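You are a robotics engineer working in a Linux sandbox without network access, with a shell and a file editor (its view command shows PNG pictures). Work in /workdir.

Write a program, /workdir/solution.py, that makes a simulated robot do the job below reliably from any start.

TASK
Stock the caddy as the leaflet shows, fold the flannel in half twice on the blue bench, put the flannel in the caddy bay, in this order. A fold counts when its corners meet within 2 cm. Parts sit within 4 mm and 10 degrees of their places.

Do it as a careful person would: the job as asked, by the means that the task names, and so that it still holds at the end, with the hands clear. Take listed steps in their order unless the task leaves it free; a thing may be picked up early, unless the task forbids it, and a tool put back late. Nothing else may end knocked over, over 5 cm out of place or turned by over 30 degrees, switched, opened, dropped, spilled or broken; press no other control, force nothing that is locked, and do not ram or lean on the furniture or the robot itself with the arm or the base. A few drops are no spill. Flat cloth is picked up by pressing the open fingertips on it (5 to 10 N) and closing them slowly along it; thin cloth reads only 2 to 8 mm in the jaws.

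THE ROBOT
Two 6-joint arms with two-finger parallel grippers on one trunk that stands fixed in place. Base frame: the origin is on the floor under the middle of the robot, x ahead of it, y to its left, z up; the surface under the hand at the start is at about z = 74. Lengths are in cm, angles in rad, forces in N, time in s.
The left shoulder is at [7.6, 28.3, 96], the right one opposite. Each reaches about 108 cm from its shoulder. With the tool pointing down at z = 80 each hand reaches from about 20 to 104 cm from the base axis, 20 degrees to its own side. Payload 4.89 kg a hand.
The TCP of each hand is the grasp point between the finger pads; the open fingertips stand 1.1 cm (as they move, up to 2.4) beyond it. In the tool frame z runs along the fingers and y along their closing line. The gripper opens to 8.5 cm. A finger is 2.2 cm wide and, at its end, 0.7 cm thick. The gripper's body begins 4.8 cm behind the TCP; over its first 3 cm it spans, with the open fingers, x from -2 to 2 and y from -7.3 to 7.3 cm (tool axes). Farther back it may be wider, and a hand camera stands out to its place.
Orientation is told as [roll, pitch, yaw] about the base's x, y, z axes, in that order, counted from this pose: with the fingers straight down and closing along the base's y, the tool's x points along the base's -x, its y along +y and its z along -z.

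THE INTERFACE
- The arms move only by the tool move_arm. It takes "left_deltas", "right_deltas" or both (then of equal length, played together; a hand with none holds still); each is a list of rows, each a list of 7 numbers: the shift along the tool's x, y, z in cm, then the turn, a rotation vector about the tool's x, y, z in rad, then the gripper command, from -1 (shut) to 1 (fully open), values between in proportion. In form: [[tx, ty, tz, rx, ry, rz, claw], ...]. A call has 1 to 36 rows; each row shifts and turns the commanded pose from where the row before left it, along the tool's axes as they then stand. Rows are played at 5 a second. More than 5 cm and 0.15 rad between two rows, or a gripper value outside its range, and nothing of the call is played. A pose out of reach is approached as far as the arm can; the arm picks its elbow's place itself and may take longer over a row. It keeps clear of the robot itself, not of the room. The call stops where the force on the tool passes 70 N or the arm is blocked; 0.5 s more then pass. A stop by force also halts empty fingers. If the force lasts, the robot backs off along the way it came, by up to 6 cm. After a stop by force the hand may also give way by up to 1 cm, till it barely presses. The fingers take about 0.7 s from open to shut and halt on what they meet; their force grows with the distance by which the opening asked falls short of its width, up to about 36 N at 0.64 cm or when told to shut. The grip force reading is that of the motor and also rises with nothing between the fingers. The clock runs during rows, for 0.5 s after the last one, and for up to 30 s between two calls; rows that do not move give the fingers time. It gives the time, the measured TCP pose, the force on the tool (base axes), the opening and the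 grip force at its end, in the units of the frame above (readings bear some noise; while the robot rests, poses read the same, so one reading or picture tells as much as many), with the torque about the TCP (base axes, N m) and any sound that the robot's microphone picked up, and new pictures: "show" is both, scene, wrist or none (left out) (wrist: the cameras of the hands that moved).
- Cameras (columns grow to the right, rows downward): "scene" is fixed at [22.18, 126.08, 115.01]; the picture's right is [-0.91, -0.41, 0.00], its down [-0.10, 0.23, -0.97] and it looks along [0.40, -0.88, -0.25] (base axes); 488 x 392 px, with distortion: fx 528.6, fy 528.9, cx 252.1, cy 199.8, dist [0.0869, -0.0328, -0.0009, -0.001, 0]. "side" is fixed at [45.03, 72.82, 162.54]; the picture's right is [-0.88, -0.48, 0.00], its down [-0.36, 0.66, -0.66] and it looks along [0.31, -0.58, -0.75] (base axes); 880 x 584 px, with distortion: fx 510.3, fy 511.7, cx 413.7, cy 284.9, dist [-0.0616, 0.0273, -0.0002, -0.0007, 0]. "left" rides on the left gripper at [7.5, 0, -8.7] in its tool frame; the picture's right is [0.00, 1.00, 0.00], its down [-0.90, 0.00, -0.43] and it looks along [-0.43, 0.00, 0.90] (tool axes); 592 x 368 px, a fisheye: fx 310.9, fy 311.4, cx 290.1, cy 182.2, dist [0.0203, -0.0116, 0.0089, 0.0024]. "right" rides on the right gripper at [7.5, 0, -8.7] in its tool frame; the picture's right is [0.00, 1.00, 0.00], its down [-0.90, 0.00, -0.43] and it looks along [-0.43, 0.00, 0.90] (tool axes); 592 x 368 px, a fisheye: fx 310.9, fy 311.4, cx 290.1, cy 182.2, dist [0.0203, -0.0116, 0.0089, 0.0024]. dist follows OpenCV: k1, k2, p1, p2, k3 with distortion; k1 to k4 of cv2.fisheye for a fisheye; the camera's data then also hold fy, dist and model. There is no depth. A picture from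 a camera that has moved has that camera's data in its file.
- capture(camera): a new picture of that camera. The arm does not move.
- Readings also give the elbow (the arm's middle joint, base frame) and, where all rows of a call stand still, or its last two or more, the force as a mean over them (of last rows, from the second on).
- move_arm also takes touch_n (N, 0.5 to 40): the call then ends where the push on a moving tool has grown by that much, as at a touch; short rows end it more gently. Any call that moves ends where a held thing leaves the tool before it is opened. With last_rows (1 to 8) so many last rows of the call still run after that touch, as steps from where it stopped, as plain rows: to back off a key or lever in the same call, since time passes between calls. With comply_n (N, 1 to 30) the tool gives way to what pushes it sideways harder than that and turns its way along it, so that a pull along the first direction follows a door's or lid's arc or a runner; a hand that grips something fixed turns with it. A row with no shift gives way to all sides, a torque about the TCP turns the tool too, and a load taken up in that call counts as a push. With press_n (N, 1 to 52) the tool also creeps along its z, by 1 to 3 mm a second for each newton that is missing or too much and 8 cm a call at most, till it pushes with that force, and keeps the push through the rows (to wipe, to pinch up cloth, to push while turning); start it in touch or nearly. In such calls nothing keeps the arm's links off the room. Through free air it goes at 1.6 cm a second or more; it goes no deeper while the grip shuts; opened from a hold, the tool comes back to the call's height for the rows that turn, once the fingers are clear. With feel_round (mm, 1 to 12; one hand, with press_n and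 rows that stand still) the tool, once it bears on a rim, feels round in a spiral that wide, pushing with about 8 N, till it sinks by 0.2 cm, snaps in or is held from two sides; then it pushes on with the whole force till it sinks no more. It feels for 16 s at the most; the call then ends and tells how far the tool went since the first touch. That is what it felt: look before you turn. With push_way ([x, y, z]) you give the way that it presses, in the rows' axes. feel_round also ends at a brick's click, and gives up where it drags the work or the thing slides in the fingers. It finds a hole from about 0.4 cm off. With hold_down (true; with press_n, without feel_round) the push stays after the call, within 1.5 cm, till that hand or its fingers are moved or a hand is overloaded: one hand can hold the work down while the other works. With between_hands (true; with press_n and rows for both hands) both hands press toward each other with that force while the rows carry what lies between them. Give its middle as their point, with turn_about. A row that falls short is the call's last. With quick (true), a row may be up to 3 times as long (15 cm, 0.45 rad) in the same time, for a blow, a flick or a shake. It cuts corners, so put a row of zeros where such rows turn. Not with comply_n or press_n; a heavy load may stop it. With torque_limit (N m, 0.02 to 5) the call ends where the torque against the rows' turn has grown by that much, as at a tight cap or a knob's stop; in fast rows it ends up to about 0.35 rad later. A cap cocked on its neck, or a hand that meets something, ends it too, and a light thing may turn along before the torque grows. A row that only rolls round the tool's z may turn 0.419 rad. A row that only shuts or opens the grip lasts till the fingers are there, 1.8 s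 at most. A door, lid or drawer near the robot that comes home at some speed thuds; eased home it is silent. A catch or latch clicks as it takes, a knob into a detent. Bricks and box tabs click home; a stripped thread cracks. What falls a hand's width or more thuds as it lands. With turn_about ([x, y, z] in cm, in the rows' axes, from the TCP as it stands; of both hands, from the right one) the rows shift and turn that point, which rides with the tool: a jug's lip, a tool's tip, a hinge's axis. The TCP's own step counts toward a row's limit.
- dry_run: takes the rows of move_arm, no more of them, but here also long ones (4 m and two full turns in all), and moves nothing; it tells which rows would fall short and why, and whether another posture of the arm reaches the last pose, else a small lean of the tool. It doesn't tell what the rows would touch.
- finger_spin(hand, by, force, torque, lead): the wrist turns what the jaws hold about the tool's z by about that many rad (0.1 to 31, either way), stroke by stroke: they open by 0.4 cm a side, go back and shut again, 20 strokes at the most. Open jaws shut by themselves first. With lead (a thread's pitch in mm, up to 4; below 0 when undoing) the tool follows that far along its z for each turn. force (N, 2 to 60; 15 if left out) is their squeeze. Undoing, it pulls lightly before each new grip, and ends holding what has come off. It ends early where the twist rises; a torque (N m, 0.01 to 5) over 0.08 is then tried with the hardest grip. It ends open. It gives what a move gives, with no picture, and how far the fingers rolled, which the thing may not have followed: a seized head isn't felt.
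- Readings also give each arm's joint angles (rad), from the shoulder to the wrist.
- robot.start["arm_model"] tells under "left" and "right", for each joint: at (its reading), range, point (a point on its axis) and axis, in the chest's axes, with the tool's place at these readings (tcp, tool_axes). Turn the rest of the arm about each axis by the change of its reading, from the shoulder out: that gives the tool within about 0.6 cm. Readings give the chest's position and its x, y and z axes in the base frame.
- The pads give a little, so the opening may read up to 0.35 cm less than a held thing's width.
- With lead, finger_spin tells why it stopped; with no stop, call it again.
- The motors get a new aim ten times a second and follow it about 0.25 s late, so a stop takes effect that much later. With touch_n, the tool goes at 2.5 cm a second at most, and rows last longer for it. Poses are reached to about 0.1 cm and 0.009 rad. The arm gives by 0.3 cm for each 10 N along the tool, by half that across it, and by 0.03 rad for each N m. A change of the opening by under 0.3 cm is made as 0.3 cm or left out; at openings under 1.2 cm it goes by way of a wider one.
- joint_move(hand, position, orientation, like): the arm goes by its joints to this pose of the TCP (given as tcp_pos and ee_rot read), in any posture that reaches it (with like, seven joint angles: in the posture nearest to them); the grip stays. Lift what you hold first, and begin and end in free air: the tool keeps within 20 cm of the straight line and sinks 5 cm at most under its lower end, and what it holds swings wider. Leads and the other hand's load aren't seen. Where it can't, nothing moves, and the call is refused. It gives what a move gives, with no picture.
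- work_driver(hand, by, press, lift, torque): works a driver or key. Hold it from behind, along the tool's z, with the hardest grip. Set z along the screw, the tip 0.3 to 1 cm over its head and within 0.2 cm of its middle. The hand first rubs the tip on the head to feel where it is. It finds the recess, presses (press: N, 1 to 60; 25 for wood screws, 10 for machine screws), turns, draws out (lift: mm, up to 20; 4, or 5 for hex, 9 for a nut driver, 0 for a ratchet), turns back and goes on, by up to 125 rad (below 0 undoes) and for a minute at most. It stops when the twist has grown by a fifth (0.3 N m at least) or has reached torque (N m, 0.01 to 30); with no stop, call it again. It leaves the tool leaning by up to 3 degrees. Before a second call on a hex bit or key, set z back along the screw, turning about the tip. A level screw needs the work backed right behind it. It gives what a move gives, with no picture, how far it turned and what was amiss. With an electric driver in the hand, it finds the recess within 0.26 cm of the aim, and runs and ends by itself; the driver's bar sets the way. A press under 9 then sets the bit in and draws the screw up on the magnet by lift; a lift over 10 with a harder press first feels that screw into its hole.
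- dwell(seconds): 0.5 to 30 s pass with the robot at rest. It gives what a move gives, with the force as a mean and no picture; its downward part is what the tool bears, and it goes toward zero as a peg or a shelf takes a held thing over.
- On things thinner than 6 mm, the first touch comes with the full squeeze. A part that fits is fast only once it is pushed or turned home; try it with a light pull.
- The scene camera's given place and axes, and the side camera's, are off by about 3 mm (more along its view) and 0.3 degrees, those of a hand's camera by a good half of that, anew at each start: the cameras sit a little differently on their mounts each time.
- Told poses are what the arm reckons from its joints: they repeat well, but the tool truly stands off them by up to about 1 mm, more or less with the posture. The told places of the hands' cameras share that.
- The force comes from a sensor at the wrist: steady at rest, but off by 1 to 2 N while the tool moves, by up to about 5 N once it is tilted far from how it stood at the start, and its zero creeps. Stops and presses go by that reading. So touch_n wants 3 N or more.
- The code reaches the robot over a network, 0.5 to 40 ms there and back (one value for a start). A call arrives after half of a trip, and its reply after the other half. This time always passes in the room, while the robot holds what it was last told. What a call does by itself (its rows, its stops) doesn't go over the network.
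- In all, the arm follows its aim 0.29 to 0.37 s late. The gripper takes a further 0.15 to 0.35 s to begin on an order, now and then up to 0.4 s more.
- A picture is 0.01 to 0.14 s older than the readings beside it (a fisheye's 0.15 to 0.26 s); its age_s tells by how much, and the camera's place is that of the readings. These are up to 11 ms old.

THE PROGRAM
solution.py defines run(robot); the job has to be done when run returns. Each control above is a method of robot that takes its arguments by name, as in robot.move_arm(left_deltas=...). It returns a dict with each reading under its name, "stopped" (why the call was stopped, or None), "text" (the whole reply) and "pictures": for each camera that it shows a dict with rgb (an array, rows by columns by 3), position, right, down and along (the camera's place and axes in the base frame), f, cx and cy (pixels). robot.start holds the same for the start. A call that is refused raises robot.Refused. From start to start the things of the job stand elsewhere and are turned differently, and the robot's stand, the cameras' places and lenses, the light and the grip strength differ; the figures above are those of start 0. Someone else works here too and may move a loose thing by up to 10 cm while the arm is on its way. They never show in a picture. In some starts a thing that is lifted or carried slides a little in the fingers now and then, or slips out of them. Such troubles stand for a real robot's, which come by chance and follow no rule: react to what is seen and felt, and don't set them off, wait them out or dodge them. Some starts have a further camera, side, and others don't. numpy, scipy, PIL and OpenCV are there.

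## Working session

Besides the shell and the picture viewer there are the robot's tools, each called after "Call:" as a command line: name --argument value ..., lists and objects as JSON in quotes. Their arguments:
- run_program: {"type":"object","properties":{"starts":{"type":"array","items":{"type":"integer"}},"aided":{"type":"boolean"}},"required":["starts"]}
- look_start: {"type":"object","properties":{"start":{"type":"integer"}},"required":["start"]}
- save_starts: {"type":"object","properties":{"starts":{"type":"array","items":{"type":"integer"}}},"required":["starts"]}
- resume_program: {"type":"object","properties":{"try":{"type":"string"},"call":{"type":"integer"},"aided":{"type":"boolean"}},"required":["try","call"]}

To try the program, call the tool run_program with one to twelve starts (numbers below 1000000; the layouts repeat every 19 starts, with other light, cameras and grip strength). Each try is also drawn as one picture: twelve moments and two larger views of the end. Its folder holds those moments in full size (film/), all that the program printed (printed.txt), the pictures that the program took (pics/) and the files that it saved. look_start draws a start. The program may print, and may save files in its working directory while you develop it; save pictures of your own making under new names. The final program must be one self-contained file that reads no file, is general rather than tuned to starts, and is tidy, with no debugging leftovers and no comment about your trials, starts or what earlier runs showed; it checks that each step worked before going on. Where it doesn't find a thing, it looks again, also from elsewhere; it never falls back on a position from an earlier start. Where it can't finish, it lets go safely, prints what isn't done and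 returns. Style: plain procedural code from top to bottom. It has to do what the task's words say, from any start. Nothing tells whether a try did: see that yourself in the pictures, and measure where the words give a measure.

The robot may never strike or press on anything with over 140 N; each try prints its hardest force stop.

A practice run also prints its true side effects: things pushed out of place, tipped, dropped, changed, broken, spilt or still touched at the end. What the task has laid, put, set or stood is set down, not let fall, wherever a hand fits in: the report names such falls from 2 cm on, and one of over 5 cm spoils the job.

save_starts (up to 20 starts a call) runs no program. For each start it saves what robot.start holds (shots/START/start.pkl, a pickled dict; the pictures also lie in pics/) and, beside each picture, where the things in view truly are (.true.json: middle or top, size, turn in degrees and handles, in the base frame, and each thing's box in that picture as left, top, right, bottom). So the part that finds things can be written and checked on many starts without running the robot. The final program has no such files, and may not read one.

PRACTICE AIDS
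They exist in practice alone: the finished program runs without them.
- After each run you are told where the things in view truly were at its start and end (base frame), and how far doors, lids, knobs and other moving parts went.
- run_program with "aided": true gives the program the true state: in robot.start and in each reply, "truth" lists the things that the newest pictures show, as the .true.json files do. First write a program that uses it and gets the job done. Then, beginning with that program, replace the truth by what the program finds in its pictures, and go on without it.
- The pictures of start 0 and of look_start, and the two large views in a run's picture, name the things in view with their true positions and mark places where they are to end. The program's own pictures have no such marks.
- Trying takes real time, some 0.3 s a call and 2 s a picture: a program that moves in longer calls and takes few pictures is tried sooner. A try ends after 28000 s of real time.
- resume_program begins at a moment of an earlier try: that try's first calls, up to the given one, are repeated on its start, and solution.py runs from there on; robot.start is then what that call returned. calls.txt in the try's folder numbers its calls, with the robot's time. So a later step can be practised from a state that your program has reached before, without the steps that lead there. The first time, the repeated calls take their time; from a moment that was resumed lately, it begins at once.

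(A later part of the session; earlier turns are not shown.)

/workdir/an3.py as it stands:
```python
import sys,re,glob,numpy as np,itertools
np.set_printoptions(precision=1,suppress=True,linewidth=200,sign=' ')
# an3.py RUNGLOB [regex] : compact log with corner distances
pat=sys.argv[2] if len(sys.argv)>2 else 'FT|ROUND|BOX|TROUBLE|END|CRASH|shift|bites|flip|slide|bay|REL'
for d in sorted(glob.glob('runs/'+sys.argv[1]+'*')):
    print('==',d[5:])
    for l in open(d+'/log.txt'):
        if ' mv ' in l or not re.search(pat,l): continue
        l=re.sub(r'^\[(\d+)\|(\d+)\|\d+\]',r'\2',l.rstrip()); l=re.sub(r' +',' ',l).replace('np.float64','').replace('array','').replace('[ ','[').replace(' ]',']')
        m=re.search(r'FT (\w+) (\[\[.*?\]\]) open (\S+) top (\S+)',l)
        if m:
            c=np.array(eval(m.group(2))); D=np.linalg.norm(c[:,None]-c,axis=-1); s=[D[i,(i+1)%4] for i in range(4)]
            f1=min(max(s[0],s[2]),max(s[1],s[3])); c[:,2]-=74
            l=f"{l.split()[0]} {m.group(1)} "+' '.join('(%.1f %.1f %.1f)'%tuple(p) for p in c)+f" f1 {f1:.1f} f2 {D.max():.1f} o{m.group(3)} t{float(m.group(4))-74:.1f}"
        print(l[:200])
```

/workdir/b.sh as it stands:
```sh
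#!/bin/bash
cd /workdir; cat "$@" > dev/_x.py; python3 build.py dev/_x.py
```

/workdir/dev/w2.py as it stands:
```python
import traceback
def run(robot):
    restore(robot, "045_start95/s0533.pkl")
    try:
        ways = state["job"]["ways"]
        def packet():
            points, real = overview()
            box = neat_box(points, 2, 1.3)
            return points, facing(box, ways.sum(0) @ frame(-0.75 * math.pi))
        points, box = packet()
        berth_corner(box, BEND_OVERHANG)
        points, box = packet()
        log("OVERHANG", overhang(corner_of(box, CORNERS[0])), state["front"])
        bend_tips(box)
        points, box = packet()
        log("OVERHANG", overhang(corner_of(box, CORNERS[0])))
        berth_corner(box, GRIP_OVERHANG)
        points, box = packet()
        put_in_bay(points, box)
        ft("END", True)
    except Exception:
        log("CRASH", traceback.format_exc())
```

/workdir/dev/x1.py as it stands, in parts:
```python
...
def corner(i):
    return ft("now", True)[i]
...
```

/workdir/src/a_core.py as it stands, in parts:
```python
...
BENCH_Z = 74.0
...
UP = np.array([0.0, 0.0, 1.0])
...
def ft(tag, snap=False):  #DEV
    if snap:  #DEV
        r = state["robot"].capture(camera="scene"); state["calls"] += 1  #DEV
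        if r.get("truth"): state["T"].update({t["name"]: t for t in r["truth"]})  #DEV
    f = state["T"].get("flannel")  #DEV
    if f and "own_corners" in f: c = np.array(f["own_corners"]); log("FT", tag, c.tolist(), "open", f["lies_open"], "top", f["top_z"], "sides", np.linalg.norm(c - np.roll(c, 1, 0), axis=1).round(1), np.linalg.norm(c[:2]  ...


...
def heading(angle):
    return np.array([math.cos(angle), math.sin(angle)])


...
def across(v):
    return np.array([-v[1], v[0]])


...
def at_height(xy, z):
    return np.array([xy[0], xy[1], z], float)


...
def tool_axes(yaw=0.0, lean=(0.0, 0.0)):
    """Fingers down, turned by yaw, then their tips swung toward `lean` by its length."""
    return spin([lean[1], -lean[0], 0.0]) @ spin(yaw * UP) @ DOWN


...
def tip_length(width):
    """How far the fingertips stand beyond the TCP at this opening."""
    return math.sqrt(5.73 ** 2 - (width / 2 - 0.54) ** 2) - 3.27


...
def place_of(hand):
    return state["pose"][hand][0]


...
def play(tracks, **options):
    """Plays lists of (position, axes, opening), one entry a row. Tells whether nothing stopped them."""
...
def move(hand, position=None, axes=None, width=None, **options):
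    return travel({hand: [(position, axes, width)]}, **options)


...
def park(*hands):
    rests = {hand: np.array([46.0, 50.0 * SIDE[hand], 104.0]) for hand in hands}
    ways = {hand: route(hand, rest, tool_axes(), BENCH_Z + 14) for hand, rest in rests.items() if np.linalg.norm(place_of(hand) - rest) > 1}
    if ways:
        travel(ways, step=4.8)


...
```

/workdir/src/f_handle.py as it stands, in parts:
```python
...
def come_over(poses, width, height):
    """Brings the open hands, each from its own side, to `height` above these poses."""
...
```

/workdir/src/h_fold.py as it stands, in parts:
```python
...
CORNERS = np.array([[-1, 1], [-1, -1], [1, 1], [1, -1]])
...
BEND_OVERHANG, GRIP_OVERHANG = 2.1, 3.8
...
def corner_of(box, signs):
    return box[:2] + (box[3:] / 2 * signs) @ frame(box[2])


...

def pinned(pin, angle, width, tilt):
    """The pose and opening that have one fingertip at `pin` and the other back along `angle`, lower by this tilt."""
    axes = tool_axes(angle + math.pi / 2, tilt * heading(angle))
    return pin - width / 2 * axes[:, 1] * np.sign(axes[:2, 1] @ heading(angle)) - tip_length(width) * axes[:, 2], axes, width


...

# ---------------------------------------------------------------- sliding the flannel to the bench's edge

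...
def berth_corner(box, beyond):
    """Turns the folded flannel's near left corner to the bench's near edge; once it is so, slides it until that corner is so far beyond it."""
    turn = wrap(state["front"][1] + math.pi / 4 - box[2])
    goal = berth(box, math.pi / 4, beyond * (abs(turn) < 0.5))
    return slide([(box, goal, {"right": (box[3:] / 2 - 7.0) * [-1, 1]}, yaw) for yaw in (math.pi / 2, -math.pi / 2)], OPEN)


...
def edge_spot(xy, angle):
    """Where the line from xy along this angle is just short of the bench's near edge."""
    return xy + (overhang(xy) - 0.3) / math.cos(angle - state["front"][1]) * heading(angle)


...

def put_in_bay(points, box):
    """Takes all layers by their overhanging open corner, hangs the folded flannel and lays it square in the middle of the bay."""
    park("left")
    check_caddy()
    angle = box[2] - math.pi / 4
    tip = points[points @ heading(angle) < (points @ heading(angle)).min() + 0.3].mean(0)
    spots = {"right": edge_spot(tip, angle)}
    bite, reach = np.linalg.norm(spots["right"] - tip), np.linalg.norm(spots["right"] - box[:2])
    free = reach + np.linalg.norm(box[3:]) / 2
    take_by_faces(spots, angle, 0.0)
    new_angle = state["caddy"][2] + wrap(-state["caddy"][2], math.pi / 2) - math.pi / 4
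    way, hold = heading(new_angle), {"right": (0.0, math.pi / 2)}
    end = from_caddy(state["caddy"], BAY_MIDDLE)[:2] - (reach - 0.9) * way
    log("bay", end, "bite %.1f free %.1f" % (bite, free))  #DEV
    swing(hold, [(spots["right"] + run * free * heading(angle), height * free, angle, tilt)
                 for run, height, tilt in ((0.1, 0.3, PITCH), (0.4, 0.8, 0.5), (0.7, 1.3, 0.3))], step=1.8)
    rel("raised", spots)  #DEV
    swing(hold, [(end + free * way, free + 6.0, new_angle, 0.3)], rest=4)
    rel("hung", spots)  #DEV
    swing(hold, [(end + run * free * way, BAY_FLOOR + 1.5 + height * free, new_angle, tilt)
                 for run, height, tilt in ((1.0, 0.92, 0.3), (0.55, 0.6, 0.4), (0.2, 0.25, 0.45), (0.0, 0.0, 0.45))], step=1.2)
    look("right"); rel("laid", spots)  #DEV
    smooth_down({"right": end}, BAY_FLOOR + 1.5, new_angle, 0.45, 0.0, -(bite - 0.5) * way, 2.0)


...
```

```bash
cd /workdir; grep -E "FT|OVERH|CRASH" runs/051_start95/log.txt | sed -E 's/open 0.*//' | cut -c1-170 | tail -n +4; grep "mv right" runs/051_start95/log.txt | sed -n 8,15p | sed -E 's/ M \[[^]]*\]//' | cut -c1-180
```

```text
[980|547|25] FT overview [[58.1, -3.6, 74.0], [59.9, -2.3, 76.6], [59.1, -4.3, 74.1], [58.6, -3.2, 73.6]] 
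[980|547|25] OVERHANG 1.8295892551320423 (array([59.78,  0.  ]), -0.002890559805517928)
[989|551|34] FT pinned [[58.1, -3.6, 74.1], [60.0, -2.2, 76.6], [59.1, -4.3, 74.1], [58.5, -3.2, 73.7]] 
[997|553|60] FT bending [[58.8, -3.6, 73.2], [59.8, -1.9, 76.9], [59.4, -4.3, 74.1], [59.1, -3.2, 73.3]] 
[999|555|64] FT bent [[58.1, -3.6, 73.6], [59.8, -2.0, 76.7], [59.2, -4.3, 74.1], [58.6, -3.2, 73.5]] 
[1004|558|71] FT pinned [[58.1, -3.5, 73.6], [59.8, -2.1, 76.7], [59.2, -4.3, 74.1], [58.6, -3.1, 73.5]] 
[1012|560|96] FT bending [[58.7, -3.6, 73.0], [58.6, -2.2, 73.7], [59.4, -4.3, 74.1], [59.0, -3.2, 73.3]] 
[1014|562|101] FT bent [[57.9, -3.6, 73.7], [58.1, -1.9, 75.5], [59.2, -4.3, 74.1], [58.6, -3.2, 73.5]] 
[1017|565|106] FT overview [[57.9, -3.6, 73.7], [58.1, -1.9, 75.5], [59.2, -4.3, 74.1], [58.6, -3.2, 73.5]] 
[1017|565|106] OVERHANG 1.9617867669189328
[1028|569|116] FT pressed [[57.8, -3.5, 73.9], [58.2, -1.9, 75.6], [59.2, -4.3, 74.1], [58.5, -3.2, 73.6]] 
[1029|571|120] FT slid [[56.0, -3.5, 73.9], [56.4, -1.9, 75.6], [57.3, -4.3, 73.8], [56.8, -3.2, 73.4]] 
[1036|576|129] FT overview [[56.2, -3.5, 73.4], [56.3, -1.9, 75.3], [57.4, -4.3, 73.5], [56.9, -3.3, 73.1]] 
[1054|584|153] FT gripped [[56.8, -3.4, 77.8], [56.9, -1.9, 78.0], [57.8, -4.3, 76.6], [57.1, -3.2, 77.3]] 
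[1059|586|173] FT raised [[71.7, -3.6, 102.3], [71.9, -2.0, 102.3], [72.0, -4.5, 100.7], [71.8, -3.3, 101.7]] 
[1065|588|191] FT hung [[93.8, -51.3, 102.8], [94.9, -50.3, 102.9], [93.5, -52.1, 101.3], [94.1, -51.1, 102.3]] 
[1071|591|217] FT laid [[79.6, -37.4, 79.7], [80.8, -36.5, 79.8], [79.5, -38.4, 78.2], [80.0, -37.3, 79.1]] 
[1074|593|226] FT opened [[79.1, -37.0, 79.3], [81.6, -37.0, 79.6], [78.9, -37.9, 78.1], [79.5, -36.9, 78.8]] 
[1076|595|234] FT stroked [[77.5, -35.4, 74.8], [79.0, -34.8, 76.2], [77.6, -36.4, 74.6], [77.9, -35.4, 74.6]] 
[1079|598|237] FT END [[77.5, -35.4, 74.8], [79.0, -34.9, 76.4], [77.6, -36.4, 74.6], [77.9, -35.4, 74.6]] 
[987|549|30]    mv right [65.64 -4.12 79.44] err [-0.1  -0.07 -0.  ] 0.006 ypl [ 1.57 -0.05 -0.  ] F [-0.7, -0.1, 1.9] w 3.13 0.1   
[989|550|33]    mv right [65.71 -4.06 76.81] err [-0.03 -0.01  0.37] 0.006 ypl [ 1.57 -0.05 -0.01] F [-0.7, -0.2, 3.9] w 3.13 0.1 stopped in row 8 (right hand): the force on the to
[997|552|59]    mv right [62.7  -4.05 74.53] err [-0.05  0.    0.02] 0.008 ypl [1.56 0.22 0.01] F [0.8, 0.5, 3.8] w 8.32 1.4  {'press_n': 7.0} 
[999|554|63]    mv right [61.12 -4.02 81.41] err [-0.08  0.03 -0.12] 0.002 ypl [1.56 0.22 0.01] F [-0.5, 0.3, 1.5] w 8.28 0.0   
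[1001|556|66]    mv right [65.78 -2.42 79.46] err [0.04 0.03 0.02] 0.006 ypl [ 1.56 -0.05 -0.  ] F [-0.5, -0.1, 1.5] w 3.13 0.0   
[1004|557|71]    mv right [65.77 -2.43 76.81] err [0.03 0.02 0.37] 0.008 ypl [ 1.57 -0.05 -0.01] F [-0.6, 0.1, 3.0] w 3.13 0.1 stopped in row 8 (right hand): the force on the tool 
[1012|559|95]    mv right [62.67 -2.42 74.41] err [-0.14  0.   -0.1 ] 0.007 ypl [1.57 0.22 0.01] F [0.2, 0.0, 3.5] w 8.53 0.9  {'press_n': 7.0} 
[1014|561|100]    mv right [61.13 -2.38 81.35] err [-0.04  0.04 -0.06] 0.002 ypl [1.57 0.22 0.01] F [-0.4, 0.2, 1.1] w 8.5 0.1   
```

```bash
cd /workdir; for a in "97 507 646" "98 287 451" "101 351 509" "96 500 670"; do set -- $a; echo "== $1"; python3 an3.py 049_start$1 "FT (overview|laid|swept|gripped|down|opened|stroked)|PLAN|TURNED|IRON" | awk -v a=$2 -v b=$3 '$1>=a && $1<=b' | sed -E "s/ \{'(left|right)': \([0-9.-]+\).*//; s/'//g; s/np\.//g; s/overview/ov/; s/ f1 .*//" | cut -c1-100; done
```

```text
== 97
507 ov (69.6 22.1 0.8) (95.0 16.1 1.6) (92.0 -9.9 0.1) (64.8 -10.2 2.1)
507 PLAN 22.19 [1.41 -0.12 1.36 2.2] [0.98 -0.18 0.18 0.98]
507 PLAN 26.48 [2.2 1.36 -0.12 1.41] [0.98 -0.18 -0.18 -0.98]
517 TURNED near True
518 laid (87.2 16.6 2.0) (58.6 15.1 0.1) (60.0 -18.5 0.1) (87.0 -13.9 3.5)
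521 swept (87.5 17.3 0.1) (59.1 13.9 0.1) (62.2 -19.6 0.1) (91.6 -15.9 0.1)
526 ov (87.5 17.3 0.1) (59.1 13.9 0.1) (62.2 -19.6 0.1) (91.5 -15.7 0.1)
526 PLAN 0.05 [0.21 0.45 0.28 0.47] [0.99 0.12 -0.12 0.99]
526 PLAN 0.09 [0.47 0.28 0.45 0.21] [0.99 0.12 0.12 -0.99]
537 ov (81.7 15.3 0.1) (54.6 14.0 -0.4) (53.0 -18.2 -1.8) (81.6 -17.6 0.1)
543 gripped (81.6 15.5 0.1) (52.8 14.0 1.2) (52.4 -17.9 2.0) (81.6 -17.6 0.1)
551 down (81.6 15.4 0.1) (77.8 13.9 3.3) (79.1 -17.7 3.8) (81.6 -17.6 0.1)
553 opened (81.6 15.4 0.1) (79.7 14.3 1.7) (81.4 -18.0 0.8) (81.7 -17.8 0.1)
555 stroked (81.6 15.4 0.1) (79.7 14.3 1.7) (81.4 -18.0 0.7) (81.7 -17.8 0.1)
560 ov (81.6 15.4 0.1) (79.7 14.3 1.7) (81.4 -18.0 0.7) (81.7 -17.8 0.1)
563 IRON left [81.49 15.13] 0.2 0.21
571 IRON right [81.67 -18.27] 0.3 0.26
579 ov (84.5 17.8 0.1) (82.7 17.1 1.7) (82.2 -15.5 0.8) (82.5 -15.3 0.1)
590 ov (92.0 -5.9 0.1) (91.2 -4.2 1.7) (58.7 -5.9 0.7) (59.0 -6.2 0.1)
601 ov (85.8 -5.8 0.1) (84.9 -4.0 1.7) (52.5 -5.7 -0.3) (53.7 -5.7 -1.5)
607 gripped (85.5 -5.7 0.1) (84.6 -3.9 1.7) (52.7 -5.3 2.9) (52.3 -5.3 1.7)
615 down (85.4 -5.7 0.1) (84.3 -4.0 1.7) (83.0 -5.5 3.9) (81.7 -5.4 3.8)
617 opened (85.4 -5.7 0.1) (84.4 -4.1 1.5) (85.1 -5.7 2.3) (83.1 -5.3 3.4)
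619 stroked (85.4 -5.7 0.1) (84.6 -4.3 1.0) (85.4 -5.5 1.9) (84.4 -5.1 2.9)
624 ov (85.4 -5.7 0.1) (84.6 -4.4 1.1) (85.4 -5.8 1.7) (84.0 -5.3 2.9)
635 ov (57.4 0.4 0.1) (59.0 0.0 1.1) (57.4 0.4 1.7) (58.8 1.3 2.9)
646 ov (52.9 0.9 0.0) (54.4 0.5 1.1) (52.8 0.9 1.6) (54.2 1.8 2.9)
== 98
287 ov (85.9 -11.8 0.2) (79.1 -11.4 1.2) (60.6 9.2 0.7) (86.0 17.9 1.2)
300 TURNED near True
301 laid (60.5 13.0 0.1) (61.5 -16.3 0.1) (90.5 -14.8 0.9) (90.6 10.9 2.3)
304 swept (60.5 13.0 0.1) (61.5 -16.3 0.1) (95.0 -15.2 0.5) (93.2 12.0 0.5)
309 ov (60.5 13.0 0.1) (61.5 -16.3 0.1) (94.9 -15.1 0.8) (93.2 12.0 0.5)
312 IRON left [93.91 12.92] 0.9 0.3
320 ov (60.5 13.0 0.1) (61.5 -16.3 0.1) (94.9 -15.2 0.8) (93.1 12.4 0.1)
320 PLAN 1.11 [0.82 0.23 0.34 0.28] [1. 0.03 -0.03 1.]
320 PLAN 0.67 [0.28 0.34 0.23 0.82] [1. 0.03 0.03 -1.]
331 ov (58.3 13.8 -1.7) (59.0 -15.1 -1.8) (90.6 -15.8 0.7) (90.2 12.3 0.1)
342 ov (59.4 13.6 -3.2) (59.6 -15.1 -2.7) (90.0 -15.7 0.6) (89.3 12.5 0.1)
348 gripped (59.0 13.0 -0.2) (58.9 -15.1 0.7) (89.3 -16.1 0.5) (88.9 12.4 0.1)
356 down (84.8 12.9 1.2) (85.3 -15.3 1.8) (88.5 -16.1 0.6) (88.1 12.2 0.1)
358 opened (87.0 12.2 3.1) (87.9 -15.1 1.9) (88.6 -16.1 0.1) (88.1 12.2 0.1)
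360 stroked (88.6 12.6 2.3) (87.9 -15.1 1.9) (88.6 -16.1 0.1) (88.1 12.2 0.1)
365 ov (87.9 12.3 3.0) (87.9 -15.1 1.9) (88.6 -16.1 0.1) (88.1 12.2 0.1)
368 IRON right [89.19 -16.02] 0.8 0.26
376 IRON left [89.22 12.99] 0.7 0.37
384 ov (89.5 10.6 2.3) (91.3 -17.8 1.9) (92.3 -18.1 0.1) (89.7 10.8 0.1)
395 ov (64.8 5.2 2.3) (93.1 3.9 1.9) (93.6 4.8 0.1) (64.7 5.5 0.1)
406 ov (57.4 5.4 1.1) (86.2 4.5 1.9) (86.7 5.4 0.2) (58.6 4.8 -1.5)
412 gripped (57.6 5.1 2.9) (85.9 4.6 1.9) (86.5 5.5 0.2) (58.5 4.2 1.5)
420 down (83.8 4.2 4.3) (85.8 4.9 1.8) (86.4 5.5 0.1) (83.4 3.4 2.9)
422 opened (86.3 3.9 3.7) (85.9 4.7 1.8) (86.4 5.5 0.1) (84.4 3.4 2.9)
424 stroked (87.6 4.3 0.5) (86.3 5.5 0.9) (86.5 5.5 0.1) (85.7 3.5 1.6)
429 ov (87.6 4.3 0.5) (86.3 5.5 0.8) (86.4 5.5 0.1) (85.7 3.5 1.6)
440 ov (62.4 -3.2 0.6) (62.5 -4.9 0.9) (62.4 -4.8 0.1) (64.3 -3.9 1.6)
451 ov (58.2 -3.1 0.5) (58.4 -4.8 0.9) (58.3 -4.7 0.1) (60.0 -3.8 1.6)
== 101
351 ov (82.3 -21.1 1.1) (76.2 -0.1 0.8) (84.7 19.2 0.7) (63.6 2.7 0.1)
361 TURNED near True
362 laid (86.9 -16.5 0.7) (58.8 -14.0 1.3) (60.3 18.4 0.3) (86.1 14.9 0.3)
365 swept (86.5 -17.3 0.1) (59.0 -13.3 1.4) (61.8 19.1 0.3) (88.6 14.0 1.9)
370 ov (86.5 -17.3 0.1) (59.0 -13.3 1.4) (61.8 19.1 0.3) (87.7 13.6 1.7)
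373 IRON right [57.76 -13.88] 1.0 0.07
381 IRON left [91.25 15.29] 1.5 0.13
389 ov (89.8 -14.9 0.1) (61.9 -10.5 1.3) (65.6 21.9 0.3) (92.2 16.8 2.0)
389 PLAN 1.82 [0.84 0.13 0.84 0.68] [0.99 -0.14 0.14 0.99]
389 PLAN 1.48 [0.68 0.84 0.13 0.84] [0.99 -0.14 -0.14 -0.99]
400 ov (81.0 -13.6 0.1) (52.4 -12.6 0.5) (52.4 19.7 -1.1) (78.9 17.8 2.2)
406 gripped (81.0 -13.6 0.1) (53.6 -12.5 3.0) (52.4 19.5 1.9) (78.9 17.8 2.2)
414 down (81.0 -13.6 0.1) (79.8 -12.4 3.0) (79.3 19.4 3.7) (79.0 17.9 2.2)
416 opened (81.0 -13.6 0.1) (80.7 -13.1 0.3) (81.4 19.3 3.0) (80.5 17.7 2.2)
418 stroked (80.6 -13.8 0.1) (80.4 -13.2 0.3) (84.3 19.1 2.9) (83.5 17.8 1.9)
423 ov (80.6 -13.8 0.1) (80.4 -13.2 0.3) (85.2 19.2 1.0) (83.9 17.8 0.8)
426 IRON right [80.68 -14.08] 0.6 0.15
434 IRON left [85.51 19.28] 0.2 0.24
442 ov (80.6 -13.8 0.1) (80.5 -13.6 0.3) (85.2 19.2 0.8) (83.9 17.9 0.7)
453 ov (91.8 9.6 0.1) (91.6 9.6 0.3) (58.5 10.4 0.7) (59.9 9.2 0.7)
464 ov (85.5 9.8 0.1) (85.4 9.7 0.3) (52.3 10.0 -0.3) (53.7 8.9 0.2)
470 gripped (85.3 9.8 0.1) (85.1 9.7 0.3) (52.5 9.7 3.0) (53.8 8.7 1.4)
478 down (85.2 9.7 0.1) (85.0 9.6 0.3) (82.8 9.6 4.5) (82.2 8.7 2.5)
480 opened (85.0 9.9 0.1) (84.9 9.7 0.3) (85.0 9.6 2.9) (83.7 8.6 1.4)
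482 stroked (85.1 10.2 0.1) (85.0 10.0 0.2) (86.0 10.0 0.2) (83.7 8.7 0.6)
487 ov (85.1 10.1 0.1) (85.0 10.0 0.3) (86.0 10.0 0.2) (83.7 8.7 0.6)
498 ov (57.6 3.3 0.1) (57.8 3.3 0.3) (57.1 4.1 0.3) (59.6 3.3 0.6)
509 ov (53.5 3.5 -0.1) (53.7 3.5 0.1) (52.9 4.2 0.4) (55.4 3.4 0.7)
== 96
500 ov (91.3 16.8 0.4) (92.1 -3.0 0.1) (61.2 5.3 0.2) (58.7 15.4 2.2)
511 TURNED near True
512 laid (86.8 15.4 2.2) (61.8 16.9 0.4) (60.0 -16.0 0.1) (88.1 -14.2 1.4)
515 swept (91.2 16.4 0.6) (62.0 15.8 0.4) (62.1 -17.2 0.1) (91.2 -16.7 0.1)
520 ov (92.6 14.7 1.0) (63.8 14.7 0.4) (63.0 -18.2 0.1) (91.9 -17.9 0.1)
523 IRON left [63.23 15.36] 0.8 0.12
531 IRON right [92.36 -18.38] 0.9 0.23
539 ov (95.7 11.6 1.0) (66.8 11.8 0.2) (66.1 -21.4 0.1) (95.2 -21.4 0.1)
539 PLAN 2.43 [-0.06 0.57 0.26 1.24] [1. -0.01 0.01 1.]
539 PLAN 9.03 [1.24 0.26 0.57 -0.06] [1. -0.01 -0.01 -1.]
550 ov (81.5 13.7 1.0) (53.0 13.4 -1.0) (53.4 -19.8 -1.6) (81.7 -19.2 0.1)
556 gripped (81.3 13.3 1.0) (52.4 12.6 1.5) (53.1 -19.1 0.5) (80.6 -19.6 0.1)
564 down (81.0 13.4 1.0) (77.7 12.0 3.9) (77.8 -19.5 2.3) (80.6 -19.6 0.1)
566 opened (81.2 13.3 0.9) (80.5 12.4 3.3) (81.4 -19.8 2.5) (80.7 -19.9 0.1)
568 stroked (81.2 13.3 0.9) (81.8 12.8 1.6) (82.0 -19.9 1.5) (80.7 -20.1 0.1)
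573 ov (81.2 13.3 0.9) (81.8 12.8 1.6) (82.0 -19.9 1.5) (80.7 -20.1 0.1)
576 IRON left [82.65 13.41] 0.6 0.22
584 IRON right [82.46 -20.19] -0.0 0.33
592 ov (81.4 13.4 0.5) (82.0 12.9 1.3) (82.5 -20.1 1.1) (80.7 -20.1 0.1)
603 ov (92.0 -8.9 0.5) (91.5 -9.6 1.2) (58.4 -10.7 1.1) (58.4 -8.9 0.1)
614 ov (85.8 -9.2 0.6) (85.3 -10.0 1.3) (52.2 -10.4 1.2) (52.9 -8.6 -1.2)
620 gripped (85.4 -9.1 0.6) (84.9 -9.8 1.3) (53.0 -10.5 3.2) (52.8 -8.4 2.5)
628 down (85.0 -9.2 0.6) (84.4 -10.0 1.3) (82.9 -10.2 4.1) (82.3 -8.1 4.1)
630 opened (85.2 -9.4 0.6) (84.6 -10.2 1.3) (85.2 -10.6 2.4) (83.4 -8.4 3.2)
632 stroked (85.3 -9.6 0.1) (85.1 -10.4 0.4) (85.7 -11.0 0.6) (85.2 -8.8 1.2)
637 ov (85.3 -9.6 0.1) (85.0 -10.5 0.5) (85.7 -11.0 0.7) (85.0 -8.7 2.0)
648 ov (58.6 -3.7 0.1) (58.1 -3.0 0.5) (57.2 -3.1 0.7) (59.4 -3.9 1.9)
659 ov (54.4 -3.5 0.1) (53.9 -2.8 0.5) (53.1 -2.9 0.6) (55.1 -3.8 1.9)
670 ov (54.4 -3.5 0.1) (53.8 -2.8 0.5) (53.0 -2.9 0.6) (55.0 -3.9 1.9)
```

```bash
cd /workdir; cp src/h_fold.py /tmp/h_pinned.py; python3 - <<'EOF'
h='src/h_fold.py'
s=open(h).read()
i=s.index('def pinned(pin'); j=s.index('# ---------------------------------------------------------------- sliding')
s=s[:i]+'''def astride(edge, angle, far, near, drop):
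    """The pose and opening that have one fingertip `far` along `angle` from the point `edge`, and the other `near` along it and lower by `drop`."""
    width = math.hypot(far - near, drop)
    axes = tool_axes(angle + math.pi / 2, math.atan2(drop, far - near) * heading(angle))
    return edge + at_height((far + near) / 2 * heading(angle), -drop / 2) - tip_length(width) * axes[:, 2], axes, width


def bend_tips(box):
    """Bends back the tips that stand up at the folded flannel's overhanging corner.

    One fingertip turns the corner down over the bench's edge; the other, pressing on the flannel, draws it round that bend and back.
    """
    angle = box[2] - math.pi / 4
    keys = np.array([(4.9, 1.8, -0.15), (4.9, -0.6, -0.25), (4.9, -0.6, 2.1), (7.6, -0.6, 2.1), (7.6, -0.7, -1.2), (4.9, -3.4, -1.2)])
    stages = np.vstack([keys[:1]] + [np.linspace(start, end, count + 1)[1:] for start, end, count in zip(keys, keys[1:], (7, 7, 13, 4, 4))])
    park("left")
    for aside in (-0.8, 0.8):
        edge = at_height(edge_spot(corner_of(box, CORNERS[0]) + aside * across(heading(angle)), angle), BENCH_Z)
        position, axes, width = astride(edge, angle, *stages[0])
        come_over({"right": (position, axes)}, width, 3.0)
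        move("right", position, axes, step=0.4, touch_n=3.0)
        ft("pinned", True)  #DEV
        play({"right": [astride(edge + place_of("right") - position, angle, *stage) for stage in stages]}, press_n=7.0)
        ft("bending", True)  #DEV
        move("right", place_of("right") + 6.0 * UP, step=1.5)
        ft("bent", True)  #DEV


'''+s[j:]
open(h,'w').write(s)
EOF
sed -i 's/berth_corner(box, BEND_OVERHANG)/berth_corner(box, GRIP_OVERHANG)/; s/^        berth_corner(box, GRIP_OVERHANG)\n        points, box = packet()\n        put/XX/' dev/w2.py
python3 - <<'EOF'
s=open('/workdir/dev/w2.py').read()
s=s.replace('''        berth_corner(box, GRIP_OVERHANG)
        points, box = packet()
        put_in_bay''','''        put_in_bay''')
open('/workdir/dev/w2.py','w').write(s)
EOF
./b.sh dev/w2.py
```

```text
(no output)
```

Call:
resume_program --try "045_start95" --call 533 --aided true

```text
start 95: the program ran to its end; ended at 1017 s after 32 calls; force stops 0; side effects: dauber block was pushed out of place; picture: runs/052_start95/film.png
truly, at the start (base frame, cm): cream jar middle [77.6, 42.9, 76.3], turned -107.0 degrees; welt brush middle [89.7, 31.7, 75.9], turned -58.0 degrees; suede eraser middle [73.2, 13.4, 75.7], turned 69.0 degrees; white dauber middle [62.6, 19.9, 76.9], turned -127.0 degrees; red dauber middle [77.7, 27.4, 76.9], turned 180.0 degrees; flannel middle [91.1, 15.1, 75.8], its own corners [[97.4, 22.6, 74.4], [95.0, 13.3, 74.1], [95.9, 4.3, 76.1], [80.1, 21.1, 74.1]], 28% lying open; blue bench top [94.7, -9.7, 74.0], turned -90.0 degrees; caddy bay top [86.2, -43.2, 74.5], turned -90.0 degrees; dauber block middle [67.2, 7.3, 75.0], turned -90.0 degrees
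truly, at the end (base frame, cm): cream jar middle [70.8, -35.4, 76.8], turned -15.0 degrees; welt brush middle [72.6, -44.5, 76.4], turned -90.0 degrees; suede eraser middle [68.9, -44.3, 76.2], turned 90.0 degrees; white dauber middle [69.0, -51.8, 77.3], turned -142.0 degrees; red dauber middle [72.8, -51.8, 77.3], turned 173.0 degrees; flannel middle [61.0, -2.5, 73.1], its own corners [[58.3, -3.4, 64.6], [56.4, -2.2, 65.5], [59.0, -4.2, 65.8], [59.4, -3.3, 65.5]], 20% lying open; blue bench top [94.7, -9.7, 74.0], turned -90.0 degrees; caddy bay top [86.2, -43.2, 74.5], turned -90.0 degrees; dauber block middle [67.3, 37.4, 75.0], turned -90.0 degrees
```

```bash
cd /workdir; grep -E "FT|OVERH|CRASH" runs/052_start95/log.txt | sed -E 's/open 0.*//' | cut -c1-170 | tail -n +4; grep "mv right" runs/052_start95/log.txt | sed -n 8,15p | sed -E 's/ M \[[^]]*\]//' | cut -c1-180
```

```text
[980|547|26] FT overview [[56.4, -3.7, 73.8], [58.1, -2.2, 76.5], [57.4, -4.3, 73.7], [56.9, -3.3, 73.4]] 
[980|547|26] OVERHANG 3.6232819420629805 (array([59.78,  0.  ]), -0.002890559805517928)
[990|551|33] FT pinned [[56.4, -3.6, 73.9], [58.3, -2.2, 76.6], [57.4, -4.3, 73.8], [56.9, -3.3, 73.5]] 
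[998|553|60] FT bending [[56.7, -4.2, 73.7], [55.1, -2.7, 74.8], [57.4, -4.1, 69.9], [57.6, -2.9, 69.9]] 
[999|555|64] FT bent [[57.0, -3.4, 68.9], [55.3, -2.0, 70.2], [58.1, -4.1, 69.5], [58.5, -3.1, 69.3]] 
[1004|558|73] FT pinned [[56.4, -3.3, 69.5], [54.5, -2.1, 71.2], [57.3, -4.0, 70.0], [57.5, -3.0, 69.7]] 
[1012|560|98] FT bending [[58.2, -3.5, 65.0], [56.1, -2.2, 65.9], [58.8, -4.2, 66.0], [59.2, -3.3, 65.7]] 
[1013|562|102] FT bent [[58.5, -3.4, 64.7], [56.5, -2.2, 65.5], [59.2, -4.2, 65.8], [59.6, -3.3, 65.5]] 
[1017|565|108] FT overview [[58.3, -3.4, 64.6], [56.4, -2.2, 65.5], [59.0, -4.2, 65.8], [59.4, -3.3, 65.5]] 
[1017|565|108] CRASH Traceback (most recent call last):
[987|549|30]    mv right [62.85 -4.09 79.42] err [-0.08 -0.09 -0.02] 0.003 ypl [ 1.57 -0.05 -0.  ] F [-0.2, -0.1, 1.6] w 3.13 0.1   
[990|550|33]    mv right [62.98 -4.05 76.8 ] err [ 0.05 -0.05  0.36] 0.003 ypl [ 1.57 -0.05 -0.  ] F [-0.6, 0.1, 3.4] w 3.13 0.0 stopped in row 8 (right hand): the force on the too
[998|552|59]    mv right [60.7  -3.99 75.77] err [ 0.27  0.06 -0.32] 0.004 ypl [ 1.57 -0.14  0.  ] F [2.1, 0.4, 7.1] w 8.6 3.0  {'press_n': 7.0} 
[999|554|63]    mv right [60.52 -4.02 79.9 ] err [-0.18 -0.03 -1.87] 0.009 ypl [ 1.57 -0.15  0.01] F [-0.2, -0.2, 0.8] w 7.52 0.1 stopped in row 4 (right hand): the held thing left
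[1002|556|68]    mv right [62.95 -2.44 79.47] err [ 0.01 -0.04  0.03] 0.005 ypl [ 1.57 -0.05  0.  ] F [-0.2, 0.3, 1.7] w 3.1 0.0   
[1004|557|72]    mv right [62.94 -2.42 76.8 ] err [ 0.   -0.02  0.36] 0.005 ypl [ 1.57 -0.05  0.  ] F [-0.5, -0.3, 3.3] w 3.02 0.1 stopped in row 8 (right hand): the force on the t
[1012|559|98]    mv right [60.7  -2.35 75.68] err [ 0.31  0.07 -0.41] 0.006 ypl [ 1.57 -0.14 -0.  ] F [2.1, -0.5, 6.6] w 8.53 3.4  {'press_n': 7.0} 
[1013|561|102]    mv right [60.54 -2.41 81.39] err [-0.16 -0.06 -0.29] 0.008 ypl [ 1.57 -0.15 -0.  ] F [-0.2, 0.0, 0.9] w 8.24 0.1   
```

```bash
cd /workdir; ls; ls /tmp/h_pinned.py; wc -l src/*.py
```

```text
all.py
an.py
an2.py
an3.py
b.sh
build.py
cl.sh
dev
devcam.py
g.sh
kv.py
lg.sh
lint.py
mont.py
off.py
ov.py
pics
runs
shots
show.py
solution.py
src
src_old1
src_old10
src_old11
src_old12
src_old2
src_old3
src_old4
src_old5
src_old6
src_old7
src_old8
src_old9
start0
sv.py
t1.py
t10.py
t11.py
t12.py
t13.py
t14.py
t15.py
t16.py
t17.py
t2.py
t20.py
t21.py
t22.py
t23.py
t24.py
t25.py
t26.py
t27.py
t28.py
t29.py
t3.py
t30.py
t31.py
t32.py
t33.py
t34.py
t4.py
t5.py
t6.py
t7.py
t8.py
t9.py
truth.py
v
/tmp/h_pinned.py
   406 src/a_core.py
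   108 src/b_caddy.py
   156 src/c_parts.py
   410 src/d_stock.py
   206 src/e_flannel.py
   250 src/f_handle.py
   195 src/g_spread.py
   459 src/h_fold.py
   105 src/i_main.py
  2295 total
```

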